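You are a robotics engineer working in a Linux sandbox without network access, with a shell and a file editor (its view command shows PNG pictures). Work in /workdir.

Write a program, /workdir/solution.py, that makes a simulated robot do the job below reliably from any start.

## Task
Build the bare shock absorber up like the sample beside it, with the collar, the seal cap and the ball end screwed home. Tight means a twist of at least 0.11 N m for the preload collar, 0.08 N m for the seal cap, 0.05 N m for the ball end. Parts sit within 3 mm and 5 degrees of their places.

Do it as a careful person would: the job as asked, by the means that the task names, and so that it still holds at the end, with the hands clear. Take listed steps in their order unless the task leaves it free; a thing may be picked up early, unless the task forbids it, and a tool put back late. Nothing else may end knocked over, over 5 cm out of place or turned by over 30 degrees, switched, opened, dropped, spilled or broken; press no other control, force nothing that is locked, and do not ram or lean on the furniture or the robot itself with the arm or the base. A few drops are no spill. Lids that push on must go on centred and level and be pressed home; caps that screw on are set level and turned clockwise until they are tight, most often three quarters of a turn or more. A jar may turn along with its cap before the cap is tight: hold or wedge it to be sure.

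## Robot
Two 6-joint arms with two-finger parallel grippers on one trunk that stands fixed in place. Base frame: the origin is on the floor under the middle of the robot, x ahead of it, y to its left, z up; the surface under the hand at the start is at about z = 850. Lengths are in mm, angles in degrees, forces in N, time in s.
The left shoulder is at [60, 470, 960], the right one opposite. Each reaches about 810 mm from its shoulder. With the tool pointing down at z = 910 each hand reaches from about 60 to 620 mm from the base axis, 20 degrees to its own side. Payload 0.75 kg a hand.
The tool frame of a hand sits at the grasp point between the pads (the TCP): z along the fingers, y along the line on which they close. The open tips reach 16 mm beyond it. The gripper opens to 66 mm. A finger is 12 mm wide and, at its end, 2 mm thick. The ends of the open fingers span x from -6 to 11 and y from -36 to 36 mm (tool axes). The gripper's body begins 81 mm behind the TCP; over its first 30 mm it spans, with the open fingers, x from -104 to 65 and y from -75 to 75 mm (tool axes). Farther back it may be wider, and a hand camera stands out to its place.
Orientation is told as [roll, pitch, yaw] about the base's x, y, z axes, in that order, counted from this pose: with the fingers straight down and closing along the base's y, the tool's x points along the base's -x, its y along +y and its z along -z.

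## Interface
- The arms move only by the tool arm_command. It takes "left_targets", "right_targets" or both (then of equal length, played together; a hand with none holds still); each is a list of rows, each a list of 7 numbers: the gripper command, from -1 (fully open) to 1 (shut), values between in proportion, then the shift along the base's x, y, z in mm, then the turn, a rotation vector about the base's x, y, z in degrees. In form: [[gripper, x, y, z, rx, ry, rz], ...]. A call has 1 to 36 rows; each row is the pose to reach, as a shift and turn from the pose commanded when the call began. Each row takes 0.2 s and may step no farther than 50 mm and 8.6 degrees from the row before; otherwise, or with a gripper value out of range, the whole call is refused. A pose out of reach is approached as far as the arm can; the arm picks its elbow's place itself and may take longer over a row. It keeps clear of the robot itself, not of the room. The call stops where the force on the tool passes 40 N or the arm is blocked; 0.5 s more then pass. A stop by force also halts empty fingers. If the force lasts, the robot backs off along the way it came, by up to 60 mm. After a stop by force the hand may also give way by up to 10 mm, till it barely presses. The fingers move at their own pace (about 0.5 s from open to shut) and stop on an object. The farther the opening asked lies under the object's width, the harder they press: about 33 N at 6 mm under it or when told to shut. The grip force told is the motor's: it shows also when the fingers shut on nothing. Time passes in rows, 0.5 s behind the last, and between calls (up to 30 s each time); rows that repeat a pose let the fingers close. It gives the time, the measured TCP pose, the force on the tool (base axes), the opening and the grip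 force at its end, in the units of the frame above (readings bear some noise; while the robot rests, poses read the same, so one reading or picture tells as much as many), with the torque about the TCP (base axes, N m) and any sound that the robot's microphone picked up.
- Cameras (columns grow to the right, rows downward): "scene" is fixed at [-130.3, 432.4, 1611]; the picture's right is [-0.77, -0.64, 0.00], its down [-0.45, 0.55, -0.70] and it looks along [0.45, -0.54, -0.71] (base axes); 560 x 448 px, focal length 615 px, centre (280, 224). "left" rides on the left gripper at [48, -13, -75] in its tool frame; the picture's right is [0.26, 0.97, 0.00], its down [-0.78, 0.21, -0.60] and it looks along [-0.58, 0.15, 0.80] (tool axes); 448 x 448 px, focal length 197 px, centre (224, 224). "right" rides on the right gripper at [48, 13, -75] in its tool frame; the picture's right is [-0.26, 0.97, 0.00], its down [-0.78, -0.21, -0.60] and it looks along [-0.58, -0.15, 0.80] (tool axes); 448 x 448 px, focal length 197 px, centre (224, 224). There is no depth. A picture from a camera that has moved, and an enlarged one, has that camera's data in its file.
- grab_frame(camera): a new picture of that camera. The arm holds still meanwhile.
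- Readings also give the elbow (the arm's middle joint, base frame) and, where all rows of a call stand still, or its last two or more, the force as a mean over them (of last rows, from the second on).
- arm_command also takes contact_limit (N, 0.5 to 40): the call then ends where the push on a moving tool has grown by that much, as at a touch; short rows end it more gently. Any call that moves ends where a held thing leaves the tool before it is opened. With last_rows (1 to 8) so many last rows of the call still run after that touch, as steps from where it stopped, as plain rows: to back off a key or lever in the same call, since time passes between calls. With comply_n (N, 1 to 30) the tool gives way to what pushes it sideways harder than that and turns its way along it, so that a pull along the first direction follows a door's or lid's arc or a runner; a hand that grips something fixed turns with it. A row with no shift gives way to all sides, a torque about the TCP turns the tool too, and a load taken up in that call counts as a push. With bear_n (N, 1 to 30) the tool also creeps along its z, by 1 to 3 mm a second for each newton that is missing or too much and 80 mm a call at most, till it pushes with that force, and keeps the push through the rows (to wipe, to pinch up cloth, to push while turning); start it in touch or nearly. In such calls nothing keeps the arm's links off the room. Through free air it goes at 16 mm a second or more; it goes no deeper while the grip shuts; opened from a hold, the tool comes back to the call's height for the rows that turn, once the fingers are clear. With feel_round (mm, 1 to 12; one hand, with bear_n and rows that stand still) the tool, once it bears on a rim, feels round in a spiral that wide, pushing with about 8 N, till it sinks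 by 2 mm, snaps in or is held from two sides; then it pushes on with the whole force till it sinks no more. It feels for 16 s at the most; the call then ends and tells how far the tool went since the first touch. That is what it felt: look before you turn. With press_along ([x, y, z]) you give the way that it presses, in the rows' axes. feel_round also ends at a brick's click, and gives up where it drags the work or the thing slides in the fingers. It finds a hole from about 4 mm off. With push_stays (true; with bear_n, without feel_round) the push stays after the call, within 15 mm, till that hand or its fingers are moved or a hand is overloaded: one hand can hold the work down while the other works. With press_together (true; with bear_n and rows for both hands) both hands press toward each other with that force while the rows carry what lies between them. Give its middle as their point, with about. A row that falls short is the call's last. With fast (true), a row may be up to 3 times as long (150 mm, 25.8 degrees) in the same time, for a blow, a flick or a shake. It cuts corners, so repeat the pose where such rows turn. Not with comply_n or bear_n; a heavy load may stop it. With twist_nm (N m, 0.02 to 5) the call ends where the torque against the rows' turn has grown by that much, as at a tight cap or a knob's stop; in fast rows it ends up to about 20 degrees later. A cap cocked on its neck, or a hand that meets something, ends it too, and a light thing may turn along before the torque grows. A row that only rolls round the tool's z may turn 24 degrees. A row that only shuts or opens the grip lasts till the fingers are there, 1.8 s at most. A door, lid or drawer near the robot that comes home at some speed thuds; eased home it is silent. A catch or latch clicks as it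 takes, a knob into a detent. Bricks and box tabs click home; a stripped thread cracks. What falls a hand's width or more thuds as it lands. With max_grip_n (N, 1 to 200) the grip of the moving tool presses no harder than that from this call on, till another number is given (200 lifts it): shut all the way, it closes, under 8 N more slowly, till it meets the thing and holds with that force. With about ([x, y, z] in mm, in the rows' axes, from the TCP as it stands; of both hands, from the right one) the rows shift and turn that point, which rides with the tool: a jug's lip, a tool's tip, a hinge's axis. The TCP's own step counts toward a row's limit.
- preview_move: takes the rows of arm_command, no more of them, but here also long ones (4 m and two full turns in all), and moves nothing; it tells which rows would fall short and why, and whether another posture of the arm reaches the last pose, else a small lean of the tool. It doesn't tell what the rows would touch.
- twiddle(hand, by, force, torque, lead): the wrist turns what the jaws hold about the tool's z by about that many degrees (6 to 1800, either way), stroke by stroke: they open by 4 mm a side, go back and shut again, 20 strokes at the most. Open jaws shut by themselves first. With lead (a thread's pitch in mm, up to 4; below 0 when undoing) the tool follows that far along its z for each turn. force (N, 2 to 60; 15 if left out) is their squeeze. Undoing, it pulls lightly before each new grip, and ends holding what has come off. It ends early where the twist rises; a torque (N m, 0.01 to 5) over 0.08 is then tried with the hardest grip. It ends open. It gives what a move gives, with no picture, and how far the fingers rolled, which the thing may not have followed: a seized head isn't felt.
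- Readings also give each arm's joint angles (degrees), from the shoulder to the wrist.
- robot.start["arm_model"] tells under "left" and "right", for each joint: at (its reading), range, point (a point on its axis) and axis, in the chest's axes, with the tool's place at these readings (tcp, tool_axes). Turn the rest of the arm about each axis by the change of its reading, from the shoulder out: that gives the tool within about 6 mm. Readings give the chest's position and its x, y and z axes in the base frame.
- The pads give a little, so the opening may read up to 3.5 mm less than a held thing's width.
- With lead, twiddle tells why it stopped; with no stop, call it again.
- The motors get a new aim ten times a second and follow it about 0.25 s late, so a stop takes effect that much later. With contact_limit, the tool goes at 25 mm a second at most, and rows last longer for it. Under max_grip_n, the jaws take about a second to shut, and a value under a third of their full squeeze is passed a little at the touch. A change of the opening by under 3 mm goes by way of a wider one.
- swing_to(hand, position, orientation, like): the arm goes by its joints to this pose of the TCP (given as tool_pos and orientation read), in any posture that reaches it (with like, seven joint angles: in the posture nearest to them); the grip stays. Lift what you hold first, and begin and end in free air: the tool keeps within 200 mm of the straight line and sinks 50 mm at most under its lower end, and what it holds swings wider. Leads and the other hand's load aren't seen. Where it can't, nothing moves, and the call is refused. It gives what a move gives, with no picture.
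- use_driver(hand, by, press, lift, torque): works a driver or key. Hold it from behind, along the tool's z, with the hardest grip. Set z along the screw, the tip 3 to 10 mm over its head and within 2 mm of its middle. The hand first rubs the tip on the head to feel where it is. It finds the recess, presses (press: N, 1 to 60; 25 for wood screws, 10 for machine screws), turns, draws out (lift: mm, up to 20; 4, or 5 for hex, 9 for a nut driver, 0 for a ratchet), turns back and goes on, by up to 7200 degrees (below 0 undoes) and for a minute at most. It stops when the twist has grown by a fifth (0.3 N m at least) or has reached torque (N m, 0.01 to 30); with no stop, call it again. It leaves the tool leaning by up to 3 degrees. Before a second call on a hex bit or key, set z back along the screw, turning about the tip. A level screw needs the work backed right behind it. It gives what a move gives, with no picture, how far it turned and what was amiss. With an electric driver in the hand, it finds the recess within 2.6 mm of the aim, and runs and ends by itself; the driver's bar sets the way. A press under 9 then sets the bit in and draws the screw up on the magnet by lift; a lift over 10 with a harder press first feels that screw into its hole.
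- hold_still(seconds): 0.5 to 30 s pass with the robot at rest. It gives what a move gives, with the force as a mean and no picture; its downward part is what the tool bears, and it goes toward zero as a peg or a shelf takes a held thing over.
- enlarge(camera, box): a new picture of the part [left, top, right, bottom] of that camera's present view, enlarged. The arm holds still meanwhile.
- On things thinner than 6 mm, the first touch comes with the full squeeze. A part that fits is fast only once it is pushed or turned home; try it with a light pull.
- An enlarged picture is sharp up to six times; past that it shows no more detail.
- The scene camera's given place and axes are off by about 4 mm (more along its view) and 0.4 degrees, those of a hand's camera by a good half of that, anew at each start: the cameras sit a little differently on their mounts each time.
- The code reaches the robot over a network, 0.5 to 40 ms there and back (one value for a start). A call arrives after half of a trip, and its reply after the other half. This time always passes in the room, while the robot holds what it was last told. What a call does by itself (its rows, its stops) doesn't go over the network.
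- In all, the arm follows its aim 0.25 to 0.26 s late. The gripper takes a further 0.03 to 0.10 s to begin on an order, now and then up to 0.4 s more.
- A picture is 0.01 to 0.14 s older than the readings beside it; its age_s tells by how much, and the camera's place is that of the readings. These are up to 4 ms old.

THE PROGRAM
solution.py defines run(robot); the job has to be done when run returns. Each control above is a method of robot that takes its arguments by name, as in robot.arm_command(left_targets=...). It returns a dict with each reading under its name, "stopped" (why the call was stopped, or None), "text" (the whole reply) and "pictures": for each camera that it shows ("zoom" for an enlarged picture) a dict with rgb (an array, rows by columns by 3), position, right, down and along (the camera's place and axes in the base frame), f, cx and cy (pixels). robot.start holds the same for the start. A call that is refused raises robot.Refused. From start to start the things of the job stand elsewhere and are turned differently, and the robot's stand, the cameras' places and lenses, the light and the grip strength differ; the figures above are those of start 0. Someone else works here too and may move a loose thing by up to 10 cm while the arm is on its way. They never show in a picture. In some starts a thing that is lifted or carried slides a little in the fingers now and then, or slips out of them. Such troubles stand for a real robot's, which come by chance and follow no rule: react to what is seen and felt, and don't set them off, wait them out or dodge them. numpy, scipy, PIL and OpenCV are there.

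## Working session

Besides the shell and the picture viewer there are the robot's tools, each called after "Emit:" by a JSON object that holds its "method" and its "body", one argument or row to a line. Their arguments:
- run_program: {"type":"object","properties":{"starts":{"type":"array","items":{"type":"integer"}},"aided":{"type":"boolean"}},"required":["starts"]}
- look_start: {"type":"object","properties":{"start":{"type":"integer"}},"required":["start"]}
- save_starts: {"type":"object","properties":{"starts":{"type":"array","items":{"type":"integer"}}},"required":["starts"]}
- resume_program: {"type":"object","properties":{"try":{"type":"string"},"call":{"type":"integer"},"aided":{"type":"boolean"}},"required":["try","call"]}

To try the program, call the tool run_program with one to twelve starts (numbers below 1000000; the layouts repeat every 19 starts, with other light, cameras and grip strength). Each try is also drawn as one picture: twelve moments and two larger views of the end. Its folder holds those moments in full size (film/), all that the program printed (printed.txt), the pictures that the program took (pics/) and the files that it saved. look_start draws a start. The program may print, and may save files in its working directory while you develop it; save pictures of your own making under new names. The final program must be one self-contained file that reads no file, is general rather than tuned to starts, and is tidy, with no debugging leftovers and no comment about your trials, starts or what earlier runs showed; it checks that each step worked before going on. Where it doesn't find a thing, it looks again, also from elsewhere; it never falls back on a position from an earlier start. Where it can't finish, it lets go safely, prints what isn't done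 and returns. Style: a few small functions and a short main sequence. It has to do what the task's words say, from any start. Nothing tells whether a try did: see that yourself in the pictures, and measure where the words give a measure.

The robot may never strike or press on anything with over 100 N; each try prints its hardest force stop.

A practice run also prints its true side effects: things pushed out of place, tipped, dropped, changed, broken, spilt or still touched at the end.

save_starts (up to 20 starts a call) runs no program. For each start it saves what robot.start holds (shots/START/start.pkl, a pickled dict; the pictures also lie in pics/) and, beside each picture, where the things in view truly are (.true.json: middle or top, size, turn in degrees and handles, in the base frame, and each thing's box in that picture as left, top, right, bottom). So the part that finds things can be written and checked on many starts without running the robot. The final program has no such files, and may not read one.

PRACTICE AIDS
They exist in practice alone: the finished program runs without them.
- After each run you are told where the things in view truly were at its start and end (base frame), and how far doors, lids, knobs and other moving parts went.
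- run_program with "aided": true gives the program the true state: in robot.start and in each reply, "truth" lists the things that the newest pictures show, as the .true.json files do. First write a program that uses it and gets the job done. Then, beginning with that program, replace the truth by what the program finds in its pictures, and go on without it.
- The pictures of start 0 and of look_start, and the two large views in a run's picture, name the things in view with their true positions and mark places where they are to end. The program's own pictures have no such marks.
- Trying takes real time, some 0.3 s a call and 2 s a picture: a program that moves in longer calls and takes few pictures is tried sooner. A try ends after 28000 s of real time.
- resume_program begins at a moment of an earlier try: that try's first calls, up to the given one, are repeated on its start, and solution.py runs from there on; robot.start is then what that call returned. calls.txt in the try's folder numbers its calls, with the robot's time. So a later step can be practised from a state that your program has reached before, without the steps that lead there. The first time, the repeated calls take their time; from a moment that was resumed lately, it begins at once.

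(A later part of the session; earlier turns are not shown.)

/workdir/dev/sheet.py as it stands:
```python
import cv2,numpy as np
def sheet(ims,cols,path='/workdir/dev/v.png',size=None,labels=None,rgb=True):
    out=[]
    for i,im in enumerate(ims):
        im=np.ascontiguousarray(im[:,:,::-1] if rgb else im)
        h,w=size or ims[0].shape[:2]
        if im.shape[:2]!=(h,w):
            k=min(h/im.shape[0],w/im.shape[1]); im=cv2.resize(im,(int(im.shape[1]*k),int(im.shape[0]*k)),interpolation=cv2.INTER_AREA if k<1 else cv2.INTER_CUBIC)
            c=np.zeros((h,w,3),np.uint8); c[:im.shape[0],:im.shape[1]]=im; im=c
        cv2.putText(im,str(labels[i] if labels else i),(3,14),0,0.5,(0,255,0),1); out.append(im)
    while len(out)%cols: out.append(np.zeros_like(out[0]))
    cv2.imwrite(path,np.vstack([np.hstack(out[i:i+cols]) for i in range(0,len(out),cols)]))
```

```bash
cd /workdir; cat src/h_job.py; cat src/z_dev.py; cat src/exp8.py
```

```text
# ---------------------------------------------------------------- taking parts and putting them on

LEANS = (0, 8, -8, 16, -16, 24, -24, 32, -32)
THREAD = 3.0         # how far a screwed part goes down its thread
SQUEEZE = 21.0       # with which the pads slip at some twice the twist that is needed
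STROKE_OPENING = 40.0
WRIST_FRICTION, TWIST_NOISE = 0.09, 0.03   # in the reading of the twist, in N m
LOWEST_GRIP = 37.4   # with a part lower than this, the palm of the upright hand would meet the shaft


def gate_for(part):
    """The height at which the part has to be well aimed on its way down."""
    return {COLLAR: BODY_TOP + 2.5, SPACER: BODY_TOP + 2.5, SPRING: BUMP.seat + 2.5}.get(part, SHAFT_TOP + 2.5)


def landing(part):
    """The height at which the part comes to rest on the shock before it is screwed."""
    return part.seat + (THREAD if part.tight else 0)


def mounting_yaw(bench, arm, part, grip):
    places = [raised(bench.stand, z) for z in (gate_for(part) + 2, max(part.seat, LOWEST_GRIP))]
    return best_yaw(arm, places, grip, 2 * part.radius + 9, bench.room(part, mounting=True))


def upright_grasps(bench, arm, part):
    """Ways to take a standing part, as (cost, hand, frame, direct). The poses are those, on the part's footing, of
    the hand and of the frame by which it is set down; direct tells that the part is mounted from this grasp."""
    footing, room = part.footing(bench.loose[part]), bench.room(part)
    for lean in LEANS:
        grip = grip_for(part.hold, lean)
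        cost, yaw = best_yaw(arm, [footing], grip, 2 * part.radius + 16, room)
        if cost < np.inf:
            cost, frame = cost + (lean / 8) ** 2, pose(R=turn(yaw * UP))
            yield cost + mounting_yaw(bench, arm, part, grip)[0], frame @ inv(grip), frame, True
            yield cost + 14, frame @ inv(grip), frame, False


def righting_grasps(bench, arm, part):
    """The same for a lying part. It is set down as nearly upright as the table allows, and tips onto its foot."""
    footing, room = part.footing(bench.loose[part]), bench.room(part)
    toppling = heading([part.height, 2 * part.radius])
    for lean, yaw in product(LEANS, (0, 180)):
        grip = grip_for(part.radius, lean)
        cost = best_yaw(arm, [footing], grip, 2 * part.radius + 16, room, [yaw])[0] + (lean / 8) ** 2
        for tilt in range(0, 91, 5) if cost < np.inf else ():
            hand, frame = holding(np.eye(4), yaw, grip), part.on_side @ about([part.radius, 0, 0], turn([0, -tilt, 0]))
            if apply(inv(frame) @ hand, corners(HAND_BOXES))[:, 2].min() > 15:
                yield cost + 100 * (tilt / toppling) ** 2, hand, frame, False


def choose_grasp(bench, part, arms):
    """The easiest grasp of the part, as (arm, hand, frame, direct)."""
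    grasps = righting_grasps if lies(bench.loose[part]) else upright_grasps
    options = [(cost + 3 * (not arm.sightings), arm, *grasp) for arm in arms for cost, *grasp in grasps(bench, arm, part)]
    if not options:
        raise Trouble(f"no hand gets at the {part.name}")
    return min(options, key=lambda option: option[0])[1:]


def approach(bench, part):
    """Brings a hand over the part, and follows if the part has been moved. Gives the grasp."""
    for swing, back in ((0, 25), (50, 60), (-50, 0), (0, 70), (30, 25)):
        before = {p: p.footing(P)[:3, 3] for p, P in bench.loose.items()}
        arm = choose_grasp(bench, part, bench.arms)[0]
        prepare(bench, arm)
        bench.travel(arm, lookout(arm, before[part] - [back, 0, 0], 200, swing))
        arm.set_opening(FULL_WIDTH)
        found = scan(bench, arm, before[part], list(before))
        if part in found and all(norm(p.footing(bench.loose[p])[:3, 3] - before[p]) < 12 for p in found):
            return choose_grasp(bench, part, [arm])
    del bench.loose[part]
    raise Trouble(f"the {part.name} is no longer where it was")


def take(bench, part):
    arm, hand, frame, direct = approach(bench, part)
    P, arm.opening = bench.loose[part], 2 * part.radius + 16
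    bench.travel(arm, part.footing(P) @ hand)
    arm.move(within_reach(arm, raised(part.footing(P) @ hand, part.height - part.hold + 25)))
    P = see_below(arm, part, P)
    arm.come_down(part.footing(P) @ hand)
    arm.set_opening(0, max_grip_n=7)   # a gentle touch first, which does not tip the part
    if not part.fits(arm.set_opening(0, max_grip_n=200)):
        arm.set_opening(2 * part.radius + 16)
        raise Trouble(f"the fingers missed the {part.name}")
    frame = part.footing(P) @ frame
    arm.held, arm.grip, arm.spin = part, inv(arm.tool()) @ frame, inv(frame) @ P
    arm.grip[1, 3] = 0
    del bench.loose[part]
    if not direct:
        put_down(bench, arm, part)


def put_down(bench, arm, part):
    """Sets the held part on a free spot near the stand, from where it is easily taken."""
    options, room = [], bench.room(part)
    builder = min(bench.arms, key=lambda a: norm(a.shoulder - bench.stand[:3, 3]))
    for place in apply(bench.stand, grid(np.array([0, 70, 0]), 90, 240, 45)):
        if (norm(room[0][:, :2] - place[:2], axis=1) - room[0][:, 3]).min() > part.radius + 30:
            cost, yaw = best_yaw(arm, [pose(place)], arm.grip, 2 * part.radius + 12, room)
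            again = best_yaw(builder, [pose(place)], grip_for(part.hold, 0), 2 * part.radius + 16, room)[0]
            options.append((cost + 2 * min(again, 20) + norm(place - arm.tool()[:3, 3]) / 100, yaw, place))
    _, yaw, place = min(options, key=lambda option: option[0])
    T = holding(pose(place), yaw, arm.grip)
    bench.travel(arm, T)
    arm.come_down(raised(T, overhang(arm)))
    arm.set_opening(2 * part.radius + 12)
    arm.held, bench.loose[part] = None, pose(place, turn(yaw * UP)) @ arm.spin


def lower(arm, at, z, within):
    """Lowers the held part to the height z, rocking it if it catches."""
    for push, rock in ((2, 0), (4, 1.5), (6, 2.5)):
        ring = circle(rock, 0, 6)[:, :3] if rock else []
        arm.move(*[pose(shift) @ at(z - push) for shift in ring], at(z - push), pace=2.5, touching=True)
        if (arm.tool() @ arm.grip)[2, 3] - TABLE < z + within:
            return
    raise Trouble(f"the {arm.held.name} does not go down")


def put_on(bench, arm, part):
    """Lowers the held part over the shaft and lets go of it in its place."""
    cost, yaw = mounting_yaw(bench, arm, part, arm.grip)
    if cost == np.inf or abs(arm.grip[1, 2]) > 0.12:   # or it leans so that the shaft would meet a finger
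        return put_down(bench, arm, part)

    def at(z):
        return within_reach(arm, holding(raised(bench.stand, z), yaw, arm.grip), arm.grip[:3, 3])
    gate = gate_for(part)
    bench.travel(arm, at(SHAFT_TOP))
    sight_stand(bench, arm)
    see_held(arm)
    arm.move(*[at(z) for z in sorted({SHAFT_TOP + 7.5, gate + 5}, reverse=True)], pace=12)
    see_held(arm)
    arm.settle(at(gate + 1), 0.55, 2, lever=arm.grip[:3, 3])
    low = max(landing(part) + 0.5 + overhang(arm), LOWEST_GRIP + 12)
    for z in np.linspace(gate, low, int((gate - low) / 13) + 2)[1:]:
        lower(arm, at, z, 2.7 if z < part.seat + 5 else 5)
    arm.set_opening(2 * part.radius + 9)
    arm.held = None


def feel_for_load(arm):
    """Notices when the fingers have lost their part."""
    if arm.held and arm.set_opening(0) < 2:
        arm.held = None


def mount(bench, part):
    """Does whatever comes next for this part, until it is seen on the shock."""
    failures = 0
    for _ in range(24):
        holder = next((arm for arm in bench.arms if arm.held), None)
        try:
            if holder and (failures % 4 == 3 or tilt_of(holder.spin) > 1):
                failures += 1
                put_down(bench, holder, part)
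            elif holder:
                put_on(bench, holder, part)
            elif part in bench.loose:
                take(bench, part)
            elif (gap := gap_to_seat(bench, part)) is None:
                bench.lost.add(part)
                search(bench, [part])
                if part not in bench.loose:
                    break
            elif gap < 2.5 or part.tight:
                return
            else:
                print(f"The {part.name} has caught {gap:.0f} mm over its seat; twisting it down.")
                Strokes(bench, part).stroke(SQUEEZE, 22, 44, 0.05)
        except (Trouble, bench.robot.Refused) as trouble:
            print(f"Trying again: {trouble}.")
            failures += 1
            for arm in bench.arms:
                feel_for_load(arm)
    raise Trouble(f"the {part.name} could not be put on")


# ---------------------------------------------------------------- screwing

def stroke_plan(bench, part):
    """The arm that turns the part with the least lean, that lean, its grip, and the yaws from and to which it can."""
    P, room = raised(bench.stand, landing(part)), bench.room(part, mounting=True)
    for lean in range(0, 30, 3):
        for arm in sorted(bench.arms, key=lambda arm: arm.parked):
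            grip, runs = grip_for(part.hold, lean, min(lean / 6, 3)), [[]]
            for yaw in bearing(arm, P[:3, 3]) + np.arange(155, -160, -5):
                if strain(arm, holding(P, yaw, grip), STROKE_OPENING, room, 2.0) < np.inf:
                    runs[-1].append(yaw)
                else:
                    runs.append([])
            longest = max(runs, key=len)
            if len(longest) > 16:
                return arm, lean, grip, longest[0], longest[-1]
    raise Trouble(f"no hand can turn the {part.name}")


class Strokes:
    """The strokes with which a hand turns a part on the shock. To begin with, the hand comes over the part."""

    def __init__(self, bench, part):
        arm, self.lean, self.grip, self.first, self.last = stroke_plan(bench, part)
        self.bench, self.part, self.arm, self.yaw, self.turned, self.twists = bench, part, arm, self.first, 0, []
        over = raised(self.at(self.first), part.height - part.hold + 7)
        prepare(bench, arm)
        arm.opening = STROKE_OPENING
        bench.travel(arm, over)
        sight_stand(bench, arm)
        arm.move(within_reach(arm, raised(over, 2)), pace=15)
        arm.settle(within_reach(arm, over), 1.5, 2)

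    def at(self, yaw):
        z = max(self.part.seat, landing(self.part) - self.turned / 360, LOWEST_GRIP)
        return holding(raised(self.bench.stand, z), yaw, self.grip)

    def turn_hand(self, yaw):
        if self.lean == 0:
            self.arm.roll(yaw - self.yaw)
        else:
            yaws = np.linspace(self.yaw, yaw, int(abs(yaw - self.yaw) / 7) + 2)[1:]
            self.arm.play([self.arm.angles_for(self.at(yaw)) for yaw in yaws], touching=True)
        self.yaw = yaw

    def take_hold(self, force):
        """Shuts the fingers on the part, turned back for a new stroke. Gives their width."""
        arm, goal = self.arm, self.at(self.first)
        if self.yaw != self.first:
            self.turn_hand(self.first)
        for _ in range(4):
            arm.settle(goal, 1.0, 1.4)
            width = arm.set_opening(0, max_grip_n=force)
            if self.part.fits(width) and abs(step_between(goal, arm.tool())[2]) < 3.5:
                return width
            arm.set_opening(STROKE_OPENING)
        raise Trouble(f"the fingers do not get hold of the {self.part.name}")

    def stroke(self, force, step, span, limit):
        """Grips, turns by up to span until the twist passes the limit, and lets go. Gives the greatest twist,
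        and whether the fingers rolled round the part instead of turning it."""
        arm, end, width = self.arm, max(self.last, self.first - span), self.take_hold(force)
        if self.lean == 0:
            arm.press(1.5)
        places, most, rolled = [arm.tips()], 0, False
        while self.yaw > end + 5 and most < limit and not rolled:
            by = min(step, self.yaw - end)
            self.turn_hand(self.yaw - by)
            self.turned += by
            self.twists.append(arm.twist())
            most = max(most, self.twists[-1] - np.median(self.twists + [WRIST_FRICTION] * 5))
            drift = arm.tips() - places[-(24 // step):][0]
            rolled = norm(drift[:2]) > 1.8 or arm.read("width") < width - 1.2
            places.append(arm.tips())
        arm.set_opening(STROKE_OPENING)
        return most, rolled


def tighten(strokes):
    """Turns until the part has resisted fresh grips. Gives the greatest twist that it took."""
    tight = strokes.part.tight
    felt, sure = tight + TWIST_NOISE, 1.3 * tight + TWIST_NOISE
    while strokes.turned < 2400:
        twist, rolled = strokes.stroke(SQUEEZE, 22, 360, felt)
        squeeze, proof, most = SQUEEZE, 0, 0
        while twist > felt or rolled:
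            twist, rolled = strokes.stroke(squeeze, 6, 36, 2 * tight + TWIST_NOISE)
            proof, most = proof + (3 if twist > sure else 1), max(most, twist)
            if proof >= 6 and most > felt:
                return most
            if proof > 12:
                break
            squeeze = squeeze if twist > sure else 200
    raise Trouble(f"the {strokes.part.name} does not get tight")


def screw(bench, part):
    """Screws the part home: until it is felt to be tight and seen to be down."""
    for _ in range(4):
        try:
            twist, gap = tighten(Strokes(bench, part)), gap_to_seat(bench, part)
            if gap is None or gap > 2:
                raise Trouble(f"the {part.name} is not down on its seat")
            return print(f"The {part.name} is screwed home with {twist:.2f} N m.")
        except (Trouble, bench.robot.Refused) as trouble:
            print(f"Trying again: {trouble}.")
            for arm in bench.arms:
                arm.set_opening(STROKE_OPENING)
            mount(bench, part)
    raise Trouble(f"the {part.name} could not be screwed home")


# ---------------------------------------------------------------- the job

def clear_hands(bench):
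    """Sets down what a hand still holds, and takes both hands away."""
    for arm in bench.arms:
        try:
            if arm.held:
                put_down(bench, arm, arm.held)
            bench.park(arm)
        except (Trouble, bench.robot.Refused) as trouble:
            print(f"The {arm.side} hand could not be taken away: {trouble}.")


def run(robot):
    bench = Bench(robot)
    try:
        find_stand(bench)
        search(bench, PARTS)
        for part in PARTS:
            mount(bench, part)
            if part.tight:
                screw(bench, part)
            bench.model.mounted.append(part)
        print("The shock absorber is built.")
    except (Trouble, robot.Refused) as trouble:
        print(f"Stopped: {trouble}. Not done: {', '.join(part.name for part in PARTS[len(bench.model.mounted):])}.")
    clear_hands(bench)


# ======== development hooks
import pickle, time, functools, traceback
np.set_printoptions(precision=2, suppress=True, linewidth=250)
class D: robot=None; bench=None; n=0; clock=0; truth={}; tag=''; fit=None; t0=time.time(); save=True; arm=None
def say(*a):
    with open('log.txt','a') as f: print(f'{D.clock:6.1f}',*a,file=f)
def draw(pic, T, shape):
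    im = pic['rgb'].copy()
    for u, v in in_picture(pic, T, shape(inv(T)[:3, 3]))[1]: im[int(v):int(v)+2, int(u)] = (0,255,0)
    return im
class Spy:
    Refused=property(lambda s:s.r.Refused)
    def __init__(s,robot): s.r=robot; s.start=robot.start; s.calls=0; s.note(robot.start)
    def note(s,r):
        D.clock=r.get('clock',D.clock)
        for t in r.get('truth',[]): D.truth[t['name']]=dict(t,at=D.clock)
    def __getattr__(s,name):
        def call(**k):
            r=getattr(s.r,name)(**k); s.note(r); s.calls+=1
            extra=[l for l in r['text'].split('\n') if l.strip() and not l.startswith(('left_','right_','clock','chest','left joints','right joints'))]
            if r.get('stopped') or (extra and name=='arm_command'): say('   call',s.calls,name,'stopped:',r.get('stopped'),extra)
            return r
        return call
def tr(part):
    t=D.truth.get(part.name)
    return f"true {t['centre']} yaw {t['yaw']} tilt {t['tilt']} age {D.clock-t['at']:.0f}" if t else ''
def state(arm):
    O=D.bench.stand[:3,3] if D.bench.stand is not None else 0
    return f"{arm.side[0]} tips {(arm.tool()@[0,0,TIPS,1])[:3]-O} tilt {180-tilt_of(arm.tool()):.1f} F {arm.read('force').round()} w {arm.read('width')} g {arm.read('grip_force')}"+(f" part {(arm.tool()@arm.grip)[:3,3]-O}" if arm.held else '')
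def wrap(name,before=None,after=None,owner=None):
    f=getattr(owner,name) if owner else globals()[name]
    @functools.wraps(f)
    def g(*a,**k):
        if before: before(*a,**k)
        try: r=f(*a,**k)
        except Trouble as e: say('TROUBLE in',name,':',e); raise
        if after: after(r,*a,**k)
        return r
    setattr(owner,name,g) if owner else globals().__setitem__(name,g)
def after_locate(r,pic,shape,guesses,doubt):
    share,T,H=r; D.fit=(pic,T,share); D.n+=1
    say(f' [{D.n}] {D.tag} share {share:.2f} off',untwist(inv(guesses[0])@T),'doubt',np.array(doubt))
    cv2.imwrite(f't{D.n:03d}.jpg',draw(pic,T,shape)[:,:,::-1],[cv2.IMWRITE_JPEG_QUALITY,85])
    if D.save:
        arm=D.arm; more=dict(side=arm.side,lens=arm.lens(),tool=arm.tool(),width=float(arm.read('width')),grip=arm.grip,spin=arm.spin,held=arm.held and arm.held.name) if arm else {}
        pickle.dump(dict(tag=D.tag,T=T,share=share,guesses=guesses,doubt=doubt,stand=D.bench.stand,mounted=[p.name for p in D.bench.model.mounted],truth=dict(D.truth),pic={k:pic[k] for k in('rgb','position','right','down','along','f','cx','cy')},**more),open(f't{D.n:03d}.pkl','wb'))
wrap('locate',after=after_locate)
wrap('likeness',after=lambda r,*a:setattr(D,'like',r))
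def tag(t): D.tag=t
wrap('look',before=lambda arm,*a,**k:setattr(D,'arm',arm),owner=Arm)
wrap('find_fingers',before=lambda arm:tag('fingers'),owner=Arm)
wrap('find_stand',before=lambda b:tag('scene'),after=lambda r,b:say('STAND',untwist(b.stand)))
wrap('sight_stand',before=lambda b,arm:tag('stand'))
wrap('calibrate',after=lambda r,arm,*a:len(arm.sightings)==3 and say('cal',arm.side,arm.calibration),owner=Arm)
wrap('see_below',before=lambda arm,part,P:tag('table '+part.name))
wrap('see_held',before=lambda arm:tag('held '+arm.held.name),after=lambda r,arm:say('    grip',arm.grip[:3,3],arm.grip[:3,2]*57.3,state(arm)))
wrap('see_part',after=lambda r,arm,part,*a,**k:say('    like %.2f'%D.like,'colour %.2f'%colour_share(D.fit[0],part,D.fit[1]),'ok' if r[0] else 'NO',(arm.camera()@D.fit[1])[:3,3],'spin %.0f'%untwist(arm.camera()@D.fit[1])[5],tr(part)))
wrap('gap_to_seat',before=lambda b,part:say('INSPECT',part.name),after=lambda r,b,part:say('GAP',part.name,r and round(r,1),tr(part)))
_sp=see_part
def see_part(arm,part,P,doubt,shape=None,*a,**k):
    if shape and not arm.held: tag('mounted '+part.name)
    if k.get('colour'): tag('far '+part.name)
    return _sp(arm,part,P,doubt,shape,*a,**k)
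def after_likely(r,pic,camera,thing,*a):
    if r: say('   likely',getattr(thing,'name','stand'),[(round(float(c),2),P[:2,3].round().tolist()) for c,P in r[:2]])
wrap('likely_poses',after=after_likely)
wrap('scan',before=lambda b,arm,c,parts:say('SCAN',arm.side,c.round()))
wrap('choose_grasp',after=lambda r,b,part,arms:say('GRASP',part.name,r[0].side,'yaw %.0f'%heading(-r[1][:3,0]),'lean %.0f'%np.degrees(np.arcsin(-r[1][2,0])),'direct',r[3],'lies',lies(b.loose[part]),'tilt %.0f'%(90-tilt_of(r[2]))))
wrap('take',before=lambda b,part:say('TAKE',part.name,'call',b.robot.calls))
wrap('put_on',before=lambda b,arm,part:say('PUT ON',part.name,'call',b.robot.calls))
wrap('put_down',before=lambda b,arm,part:say('PUT DOWN',part.name))
wrap('screw',before=lambda b,part:say('SCREW',part.name,'call',b.robot.calls))
wrap('stroke_plan',after=lambda r,b,part:say('STROKES',r[0].side,r[1],np.array(r[3:])))
wrap('set_opening',after=lambda r,arm,o,**k:say('  open %.0f'%o,state(arm)),owner=Arm)
wrap('move',after=lambda r,arm,*g,**k:k.get('touching') and say('  touch to %.1f'%((g[-1]@arm.grip)[2,3]-TABLE),state(arm)),owner=Arm)
wrap('settle',after=lambda r,arm,goal,*a,**k:say('  settled',apply(goal,k.get('lever',(0,0,TIPS)))-apply(arm.tool(),k.get('lever',(0,0,TIPS)))),owner=Arm)
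PLAYS=[]
def before_play(arm,path,touching=False): D.before=arm.angles(); D.cmd=arm.command; D.sag=arm.sag
def after_play(r,arm,path,touching=False):
    PLAYS.append(dict(side=arm.side,before=D.before,cmd0=D.cmd,sag0=D.sag,want=path[-1],prev=path[-2] if len(path)>1 else D.before,n=len(path),cmd=arm.command,q=arm.angles(),touching=touching,settle=D.settle,clock=D.clock,J=arm.forward(arm.angles())[1],held=bool(arm.held)))
D.settle=0; D.count=0
wrap('play',before=before_play,after=after_play,owner=Arm)
def before_settle(*a,**k): D.count+=1; D.settle=D.count
wrap('settle',before=before_settle,after=lambda *a,**k:setattr(D,'settle',0),owner=Arm)
def stroke_log(r,arm):
    s=D.strokes; t=D.truth.get(s.part.name,{})
    say(f'   turned {s.turned:.0f} tw {r:.2f} med {np.median(s.twists+[r]):.2f} lag6 {abs((arm.command-arm.angles())[5]):.1f}',state(arm),t.get('yaw'),t.get('centre'),t.get('tilt'))
wrap('twist',after=stroke_log,owner=Arm)
wrap('stroke',before=lambda s,*a:setattr(D,'strokes',s),after=lambda r,s,*a:say('  stroke',a[0],'most %.2f'%r[0],'rolled',r[1]),owner=Strokes)
_Bench=Bench
class Bench(_Bench):
    def __init__(s,robot): super().__init__(robot); D.bench=s
_run=run
def run(robot):
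    try: _run(Spy(robot))
    except Exception: say(traceback.format_exc()); print(traceback.format_exc()[-600:])
    pickle.dump(PLAYS,open('plays.pkl','wb'))
    say('END',[p.name for p in D.bench.model.mounted],'real %.0f'%(time.time()-D.t0))


def save_scan(bench,arm,pic,part,places):
    if part in bench.lost:
        D.n+=1; say(f' [{D.n}] scanpic',part.name)
        pickle.dump(dict(tag='scan '+part.name,stand=bench.stand,truth=dict(D.truth),clock=D.clock,side=arm.side,lens=arm.lens(),tool=arm.tool(),width=float(arm.read('width')),centre=places.mean(0),pic={k:pic[k] for k in('rgb','position','right','down','along','f','cx','cy')}),open(f's{D.n:03d}.pkl','wb'))
wrap('find_in',before=save_scan,after=lambda r,b,arm,pic,part,pl:part in b.lost and say('FOUND',part.name,None if r is None else (part.footing(r)[:3,3].round(),'head %.0f tilt %.0f'%(heading(r[:3,2]),tilt_of(r))),tr(part)))
def tip(bench,part,rng):
    g=globals(); ug,by=upright_grasps,best_yaw
    def tipping(bench,arm,part):
        footing,room=part.footing(bench.loose[part]),bench.room(part)
        for lean,tau in((-32,-76),(32,69)):
            grip=grip_for(part.hold,lean); cost,yaw=by(arm,[footing],grip,2*part.radius+16,room)
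            if cost<np.inf:
                f=pose(R=turn(yaw*UP)); yield cost,f@inv(grip),f@about([np.sign(tau)*part.radius,0,0],turn([0,-tau,0])),False
    def random_yaw(arm,places,grip,opening,room,yaws=None):
        if not arm.held: return by(arm,places,grip,opening,room)
        c,y=by(arm,places,grip,opening,room,rng.choice(range(-180,180,10),6)); return c+rng.uniform(0,12),y
    g['upright_grasps'],g['best_yaw']=tipping,random_yaw
    try: take(bench,part)
    finally: g['upright_grasps'],g['best_yaw']=ug,by
def _run(robot):
    bench=Bench(robot); find_stand(bench); search(bench,PARTS)
    rng=np.random.default_rng(int(abs(robot.start['left_tool_pos'][0])*10))
    for part in [PARTS[i] for i in rng.permutation([2,3,4,5,6,int(rng.integers(2))])]:
        try: tip(bench,part,rng)
        except Trouble as e:
            print(part.name,'not tipped',e)
            for arm in bench.arms:
                feel_for_load(arm)
                if arm.held: put_down(bench,arm,part)
            continue
        bench.loose.pop(part); bench.lost.add(part); events=[]; t0=D.clock; bench.tiles=cycle(TILES); first=None
        say('TIPPED',part.name)
        for k in range(6):
            try:
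                holder=next((a for a in bench.arms if a.held),None)
                if holder: put_down(bench,holder,part); continue
                if part not in bench.loose:
                    search(bench,[part]); first=first or dict(D.truth[part.name])
                    if part not in bench.loose: events.append('unfound'); break
                if not lies(bench.loose[part]):
                    approach(bench,part)
                    if not lies(bench.loose[part]): events.append('seen upright'); break
                take(bench,part); events.append('righted')
            except Trouble as e:
                events.append(str(e)[:40])
                for arm in bench.arms: feel_for_load(arm)
        t=D.truth[part.name]; msg=f"{part.name}: tilt {first['tilt']} z {first['centre'][2]} -> {t['tilt']} {events} {D.clock-t0:.0f}s"
        print(msg); say('RESULT',msg); bench.lost.discard(part)
    clear_hands(bench)
```

```bash
cd /workdir; cat runs/032_start3010/printed.txt; ls runs/032_start3010 runs/032_start3010/film; ls runs/032_start3010/pics | wc -l; head -5 runs/032_start3010/calls.txt; wc -l runs/032_start3010/calls.txt
```

```text
The preload collar is screwed home with 0.43 N m.
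Trying again: the spacer ring does not show under the hand.
The seal cap is screwed home with 0.26 N m.
Trying again: the shock spring does not go down.
Trying again: the shock spring does not go down.
Trying again: the shock spring does not go down.
The ball end is screwed home with 0.14 N m.
The shock absorber is built.
runs/032_start3010:
calls.txt
film
film.png
pics
printed.txt
solution.py

runs/032_start3010/film:
00_0s.png
01_37s.png
02_79s.png
03_148s.png
04_214s.png
05_300s.png
06_412s.png
07_572s.png
08_750s.png
09_924s.png
10_1078s.png
11_1227s.png
294
1 2.6 s arm_command
2 6.2 s arm_command
3 6.2 s grab_frame
4 18.3 s enlarge
5 22.7 s arm_command
896 runs/032_start3010/calls.txt
```

```bash
cd /workdir; cat /tmp/w.py
```

```text
from vis import *; import vis,pickle,glob,sys
from sheet import sheet
out={True:[],False:[]}
for f in sorted(glob.glob('/workdir/runs/034_start*/t*.pkl')+glob.glob('/workdir/runs/029_start*/t*.pkl')):
    d=pickle.load(open(f,'rb'))
    if not d['tag'].startswith('far'): continue
    part=next(p for p in PARTS if p.name==d['tag'][4:]); t=d['truth'].get(part.name); pic=dict(d['pic']); cam=d['tool']@d['lens']
    P=cam@d['T']; mid=apply(P,part.height/2*UP)
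    true=bool(t is not None and norm(mid-t['centre'])<20)
    if not true and not lies(P): continue
    if likeness(pic,part.shape,d['T'])<part.sure: continue
    r,g,b=np.log(smooth(pic)+12).transpose(2,0,1); red,blue=r-g,b-g
    X=mid+circle(np.hypot(part.radius,part.height/2)+5,0,40)[:,:3]
    px=pixels(pic,apply(inv(cam),X)); ins=np.pad(np.ones_like(r),1)[px]>0
    out[true].append((part.name,lies(P),[np.pad((red>0.08)&(blue<th),1)[px][ins].mean() for th in(-.2,-.25,-.3,-.35,-.45)],ins.mean(),f[-13:-4]))
for k in out:
    for ly in (True,False):
        A=np.array([o[2] for o in out[k] if o[1]==ly])
        if len(A): print(k,'lying' if ly else 'upright',len(A)); print(np.percentile(A,[0,2,10,50,90,100],axis=0).round(2))
print([(o[0],o[4],np.round(o[2],2).tolist()) for o in out[False] if o[2][2]>.55])
ims=[];lab=[]
for f in sorted(glob.glob('/workdir/runs/034_start400[2-4]/s*.pkl')):
    d=pickle.load(open(f,'rb'))
    if d['tag']!='scan shock spring': continue
    t=d['truth']['shock spring']; pic=dict(d['pic']); cam=d['tool']@d['lens']
    if t['tilt']<80: continue
    u,v=project(pic,apply(inv(cam),t['centre']))
    if 30<u<418 and 30<v<418:
        m=np.repeat(colour_map(pic,'blue')[1:-1,1:-1,None],3,2).astype(np.uint8)*255
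        for im in(pic['rgb'],m): ims.append(cv2.getRectSubPix(np.ascontiguousarray(im),(100,100),(float(u),float(v)))); lab.append(f[-13:-4]+' f%.0f'%pic['f'])
sheet(ims[:24],6,size=(250,250),labels=lab)
```

```bash
cd /workdir; awk '{print $1,$2,$4,$5,$6,$7,$8}' runs/032_start3010/calls.txt | awk '$2>780 && $2<1010' | awk '{printf "%s:%s:%s ", $1,$2,substr($3,1,3)}' | fold -w 200; echo; ls runs/032_start3010/pics | grep png | tail -70 | tr '\n' ' '; cat dev/sheet.py; cp /tmp/w.py dev/w.py; cd dev; python w.py
```

```text
559:782.6:arm 560:783.6:arm 561:784.5:arm 562:785.4:arm 563:786.4:arm 564:787.3:arm 565:788.2:arm 566:789.2:arm 567:790.1:arm 568:791.0:arm 569:792.0:arm 570:792.9:arm 571:793.8:arm 572:794.8:arm 573:
795.7:arm 574:796.6:arm 575:797.6:arm 576:798.5:arm 577:799.4:arm 578:800.4:arm 579:801.3:arm 580:802.2:arm 581:803.2:arm 582:804.1:arm 583:805.0:arm 584:807.0:arm 585:808.3:arm 586:809.5:arm 587:811.
2:arm 588:815.2:arm 589:820.0:arm 590:820.9:arm 591:823.0:arm 592:823.1:enl 593:823.9:enl 594:824.3:enl 595:829.0:arm 596:829.0:enl 597:829.4:enl 598:832.5:arm 599:833.5:arm 600:834.4:arm 601:835.3:ar
m 602:836.2:arm 603:837.2:arm 604:839.1:arm 605:840.1:arm 606:841.0:arm 607:842.3:arm 608:846.3:arm 609:850.9:arm 610:851.8:arm 611:859.9:arm 612:863.5:arm 613:864.4:arm 614:865.3:arm 615:866.3:arm 61
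6:867.2:arm 617:868.1:arm 618:869.1:arm 619:870.2:arm 620:876.6:arm 621:880.6:arm 622:881.5:arm 623:881.5:enl 624:884.1:enl 625:887.8:enl 626:891.3:arm 627:892.6:arm 628:892.6:enl 629:895.1:arm 630:89
6.1:arm 631:897.0:arm 632:898.0:arm 633:898.9:arm 634:899.8:arm 635:900.8:arm 636:902.7:arm 637:903.7:arm 638:906.3:arm 639:906.3:enl 640:907.5:enl 641:907.9:enl 642:912.2:arm 643:912.2:enl 644:912.8:
enl 645:915.8:arm 646:917.8:arm 647:919.5:arm 648:921.0:arm 649:922.6:arm 650:923.7:arm 651:926.3:arm 652:927.4:arm 653:927.4:enl 654:928.1:enl 655:933.6:arm 656:934.5:arm 657:934.6:enl 658:935.1:enl 
659:936.3:enl 660:939.5:arm 661:941.2:arm 662:941.3:enl 663:942.9:arm 664:943.8:arm 665:944.7:arm 666:945.6:arm 667:946.6:arm 668:948.7:arm 669:949.6:arm 670:952.8:arm 671:952.8:enl 672:953.8:enl 673:
954.0:enl 674:955.8:arm 675:955.8:enl 676:956.1:enl 677:957.2:arm 678:958.2:arm 679:959.1:arm 680:960.1:arm 681:961.0:arm 682:961.9:arm 683:962.9:arm 684:963.8:arm 685:964.7:arm 686:965.6:arm 687:966.
6:arm 688:967.5:arm 689:969.7:arm 690:971.4:arm 691:972.5:arm 692:974.9:arm 693:976.0:arm 694:976.0:enl 695:977.1:enl 696:979.9:arm 697:980.8:arm 698:980.9:enl 699:982.2:enl 700:989.3:arm 701:990.9:ar
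m 702:990.9:enl 703:993.5:arm 704:994.4:arm 705:995.3:arm 706:997.5:arm 707:998.4:arm 708:1004.6:arm 
416_zoom.png 418_zoom.png 531_zoom.png 532_zoom.png 535_zoom.png 536_zoom.png 537_zoom.png 538_zoom.png 542_zoom.png 550_zoom.png 551_zoom.png 552_zoom.png 554_zoom.png 555_zoom.png 564_zoom.png 565_zoom.png 570_zoom.png 571_zoom.png 572_zoom.png 575_zoom.png 584_zoom.png 585_zoom.png 586_zoom.png 589_zoom.png 590_zoom.png 601_zoom.png 602_zoom.png 603_zoom.png 605_zoom.png 606_zoom.png 641_zoom.png 642_zoom.png 643_zoom.png 645_zoom.png 646_zoom.png 674_zoom.png 675_zoom.png 676_zoom.png 679_zoom.png 690_zoom.png 691_zoom.png 692_zoom.png 694_zoom.png 695_zoom.png 705_zoom.png 706_zoom.png 709_zoom.png 710_zoom.png 711_zoom.png 714_zoom.png 723_zoom.png 724_zoom.png 725_zoom.png 727_zoom.png 728_zoom.png 747_zoom.png 748_zoom.png 751_zoom.png 752_zoom.png 755_zoom.png 763_zoom.png 764_zoom.png 765_zoom.png 767_zoom.png 768_zoom.png 786_zoom.png 787_zoom.png 789_zoom.png 950_zoom.png 951_zoom.png import cv2,numpy as np
def sheet(ims,cols,path='/workdir/dev/v.png',size=None,labels=None,rgb=True):
    out=[]
    for i,im in enumerate(ims):
        im=np.ascontiguousarray(im[:,:,::-1] if rgb else im)
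        h,w=size or ims[0].shape[:2]
        if im.shape[:2]!=(h,w):
            k=min(h/im.shape[0],w/im.shape[1]); im=cv2.resize(im,(int(im.shape[1]*k),int(im.shape[0]*k)),interpolation=cv2.INTER_AREA if k<1 else cv2.INTER_CUBIC)
            c=np.zeros((h,w,3),np.uint8); c[:im.shape[0],:im.shape[1]]=im; im=c
        cv2.putText(im,str(labels[i] if labels else i),(3,14),0,0.5,(0,255,0),1); out.append(im)
    while len(out)%cols: out.append(np.zeros_like(out[0]))
    cv2.imwrite(path,np.vstack([np.hstack(out[i:i+cols]) for i in range(0,len(out),cols)]))
True lying 37
[[0.72 0.7  0.7  0.65 0.6 ]
 [0.78 0.77 0.77 0.76 0.62]
 [1.   0.98 0.93 0.91 0.72]
 [1.   1.   1.   1.   1.  ]
 [1.   1.   1.   1.   1.  ]
 [1.   1.   1.   1.   1.  ]]
True upright 400
[[0.69 0.48 0.35 0.35 0.3 ]
 [0.78 0.6  0.52 0.48 0.42]
 [1.   0.78 0.67 0.6  0.57]
 [1.   1.   1.   1.   1.  ]
 [1.   1.   1.   1.   1.  ]
 [1.   1.   1.   1.   1.  ]]
False lying 23
[[0.05 0.   0.   0.   0.  ]
 [0.09 0.   0.   0.   0.  ]
 [0.24 0.03 0.   0.   0.  ]
 [0.57 0.35 0.28 0.12 0.1 ]
 [0.8  0.66 0.58 0.47 0.45]
 [0.9  0.75 0.75 0.75 0.65]]
[('ball end', '4000/t029', [0.8, 0.75, 0.75, 0.75, 0.65]), ('seal cap', '4000/t077', [0.7, 0.68, 0.68, 0.62, 0.5]), ('seal cap', '4005/t068', [0.72, 0.72, 0.6, 0.32, 0.22])]
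```

View /workdir/dev/v.png

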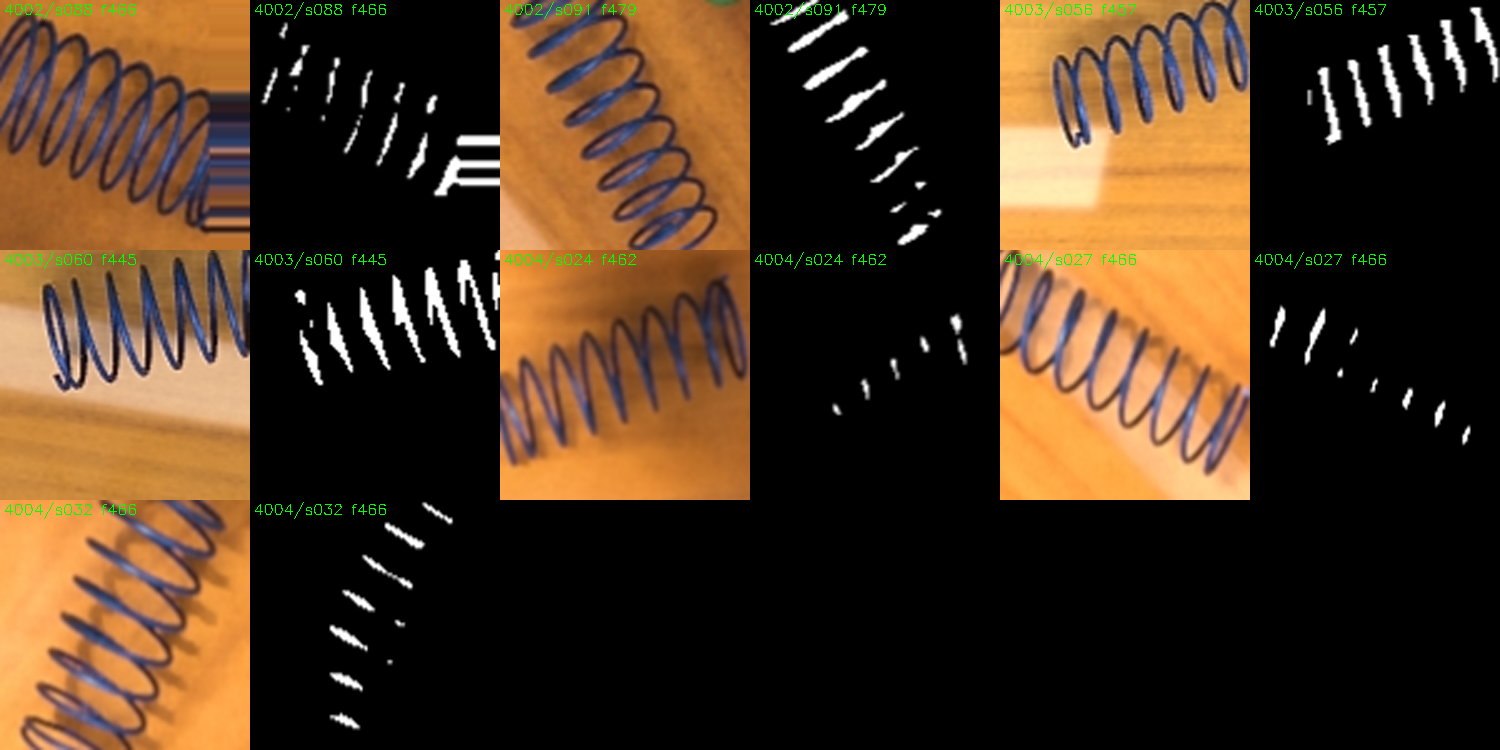

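```bash
cd /workdir/dev; cat > /tmp/s.py <<'E'
import sys; sys.path.insert(0,'/workdir/dev')
from sheet import sheet; import cv2
ns=[674,675,676,679,690,691,692,694,695,705,706,709,710,711,714,723,724,725,727,728,747,748,751,752,755,763,764,765,767,768]
sheet([cv2.imread(f'/workdir/runs/032_start3010/pics/{n}_zoom.png') for n in ns],6,size=(300,300),labels=ns,rgb=False)
E
python /tmp/s.py
```

```text
(no output)
```

View /workdir/dev/v.png

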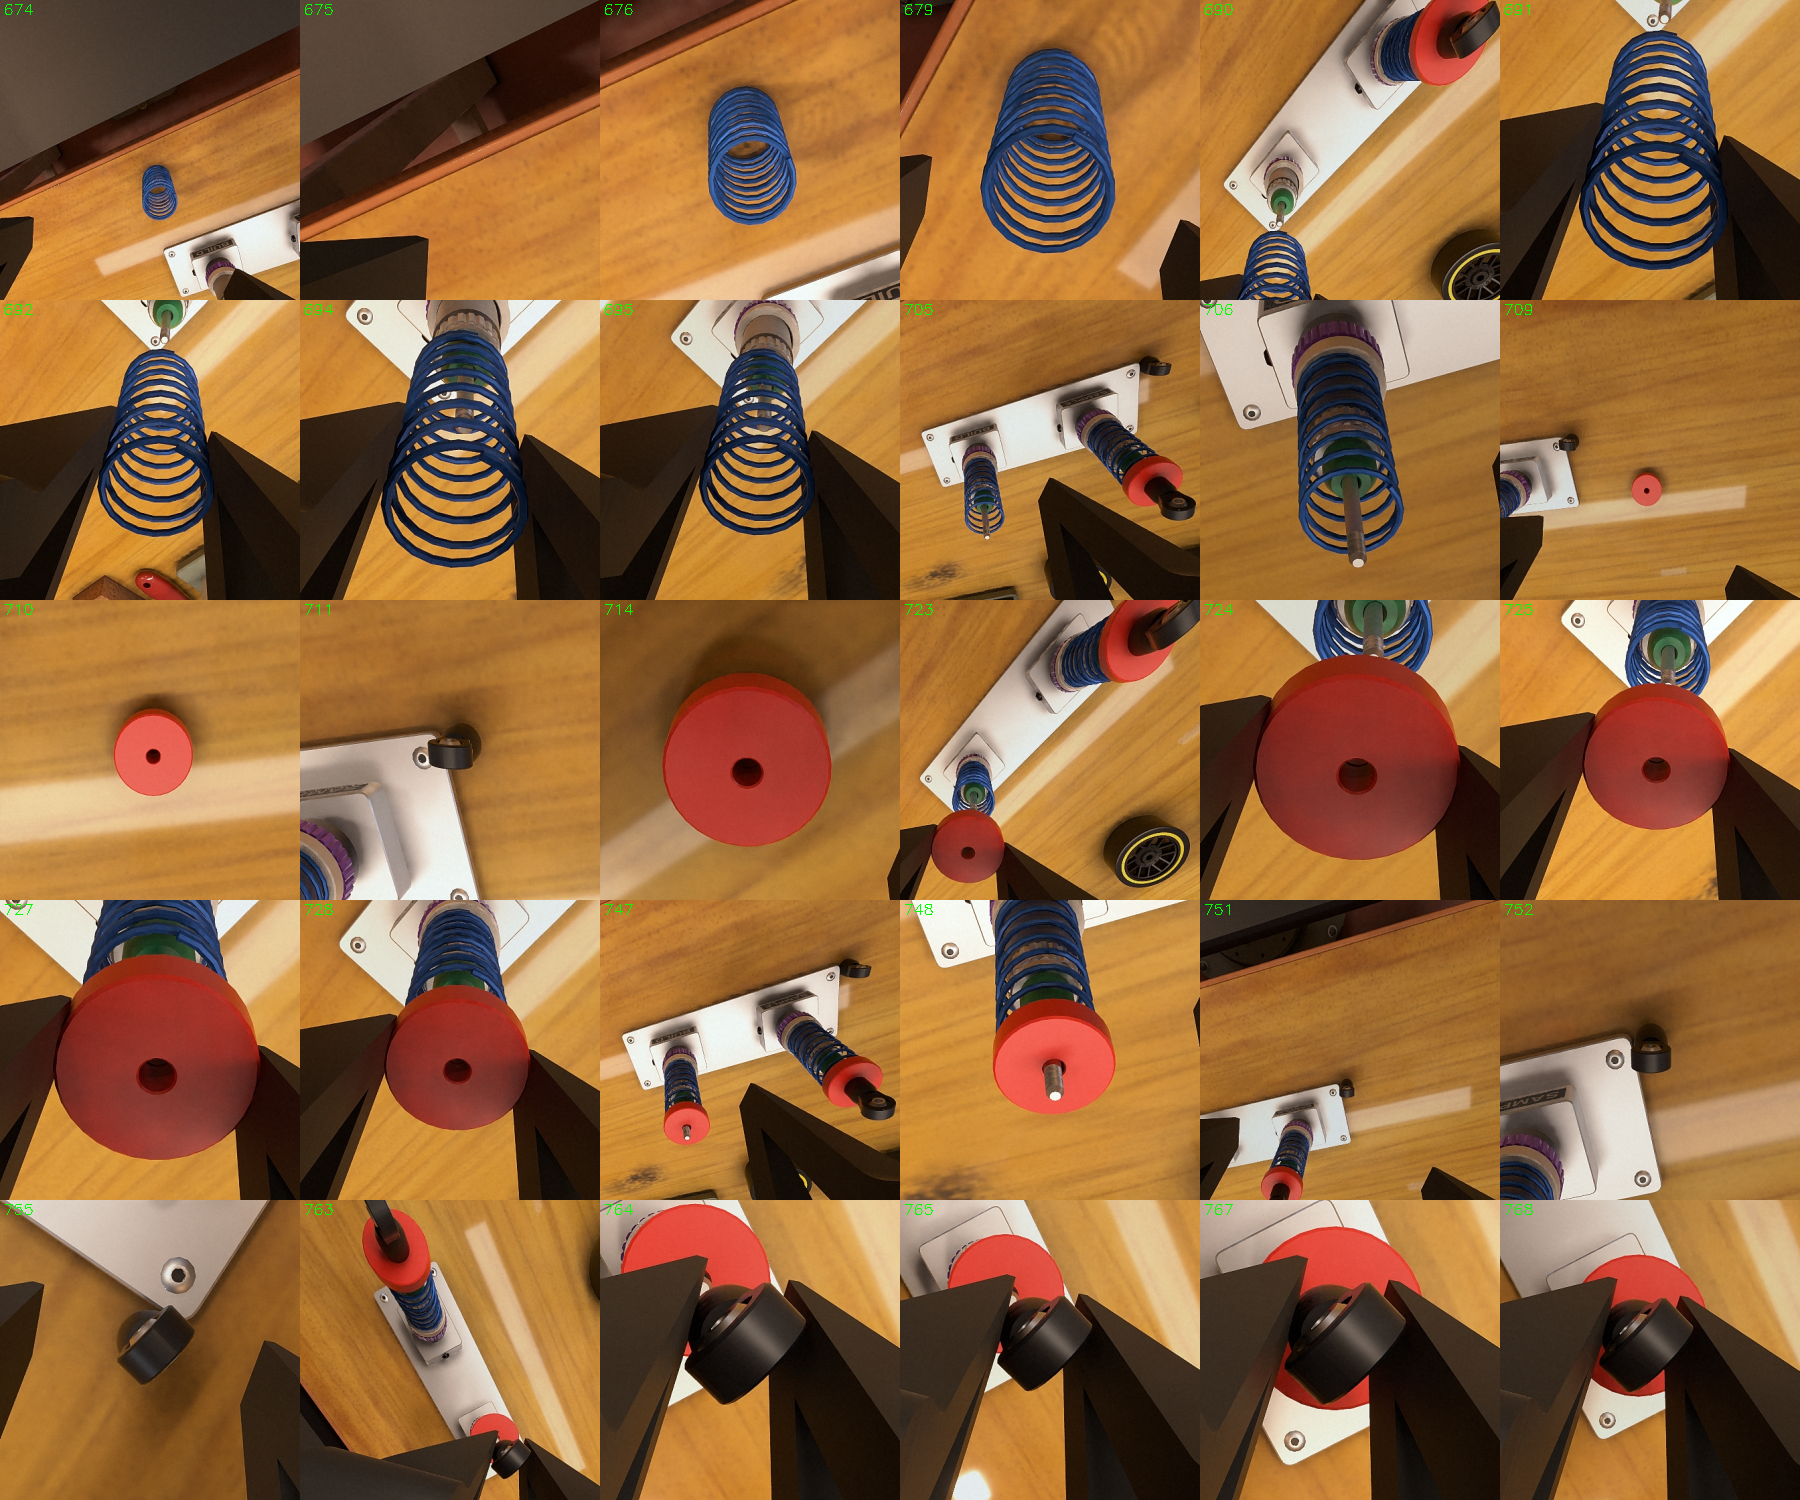

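```bash
cd /workdir/dev; cat > /tmp/s.py <<'E'
import sys; sys.path.insert(0,'/workdir/dev')
from sheet import sheet; import cv2
ns=[564,565,572,575,584,585,586,589,590,601,602,603,605,606,641,642,643,645,646,694]
sheet([cv2.imread(f'/workdir/runs/032_start3010/pics/{n}_zoom.png') for n in ns],5,size=(360,360),labels=ns,rgb=False)
E
python /tmp/s.py; grep -n "" /workdir/runs/032_start3010/calls.txt | sed -n '725,790p' | awk -F: '{printf "%s | ", $2}' | fold -w 200
```

```text
725 1024.9 s arm_command | 726 1025.8 s arm_command | 727 1027.0 s arm_command | 728 1028.9 s arm_command | 729 1030.0 s arm_command | 730 1034.8 s arm_command | 731 1035.9 s arm_command | 732 1036.0 
s enlarge | 733 1036.7 s enlarge | 734 1044.4 s arm_command | 735 1044.5 s enlarge | 736 1046.5 s arm_command | 737 1047.4 s arm_command | 738 1048.4 s arm_command | 739 1049.3 s arm_command | 740 105
1.2 s arm_command | 741 1052.2 s arm_command | 742 1053.1 s arm_command | 743 1054.0 s arm_command | 744 1055.0 s arm_command | 745 1055.9 s arm_command | 746 1056.8 s arm_command | 747 1057.8 s arm_c
ommand | 748 1058.7 s arm_command | 749 1059.6 s arm_command | 750 1060.6 s arm_command | 751 1061.5 s arm_command | 752 1062.4 s arm_command | 753 1063.4 s arm_command | 754 1064.3 s arm_command | 75
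5 1065.2 s arm_command | 756 1066.3 s arm_command | 757 1070.1 s arm_command | 758 1071.0 s arm_command | 759 1072.0 s arm_command | 760 1073.7 s arm_command | 761 1074.6 s arm_command | 762 1075.5 s 
arm_command | 763 1076.6 s arm_command | 764 1077.5 s arm_command | 765 1078.4 s arm_command | 766 1079.3 s arm_command | 767 1080.3 s arm_command | 768 1081.2 s arm_command | 769 1082.2 s arm_command
 | 770 1083.1 s arm_command | 771 1084.0 s arm_command | 772 1085.1 s arm_command | 773 1086.1 s arm_command | 774 1087.0 s arm_command | 775 1087.9 s arm_command | 776 1089.1 s arm_command | 777 1092
.6 s arm_command | 778 1093.5 s arm_command | 779 1094.5 s arm_command | 780 1095.4 s arm_command | 781 1096.3 s arm_command | 782 1097.2 s arm_command | 783 1098.2 s arm_command | 784 1100.1 s arm_co
mmand | 785 1101.1 s arm_command | 786 1102.0 s arm_command | 787 1103.0 s arm_command | 788 1104.0 s arm_command | 789 1104.9 s arm_command | 790 1105.8 s arm_command | 
```

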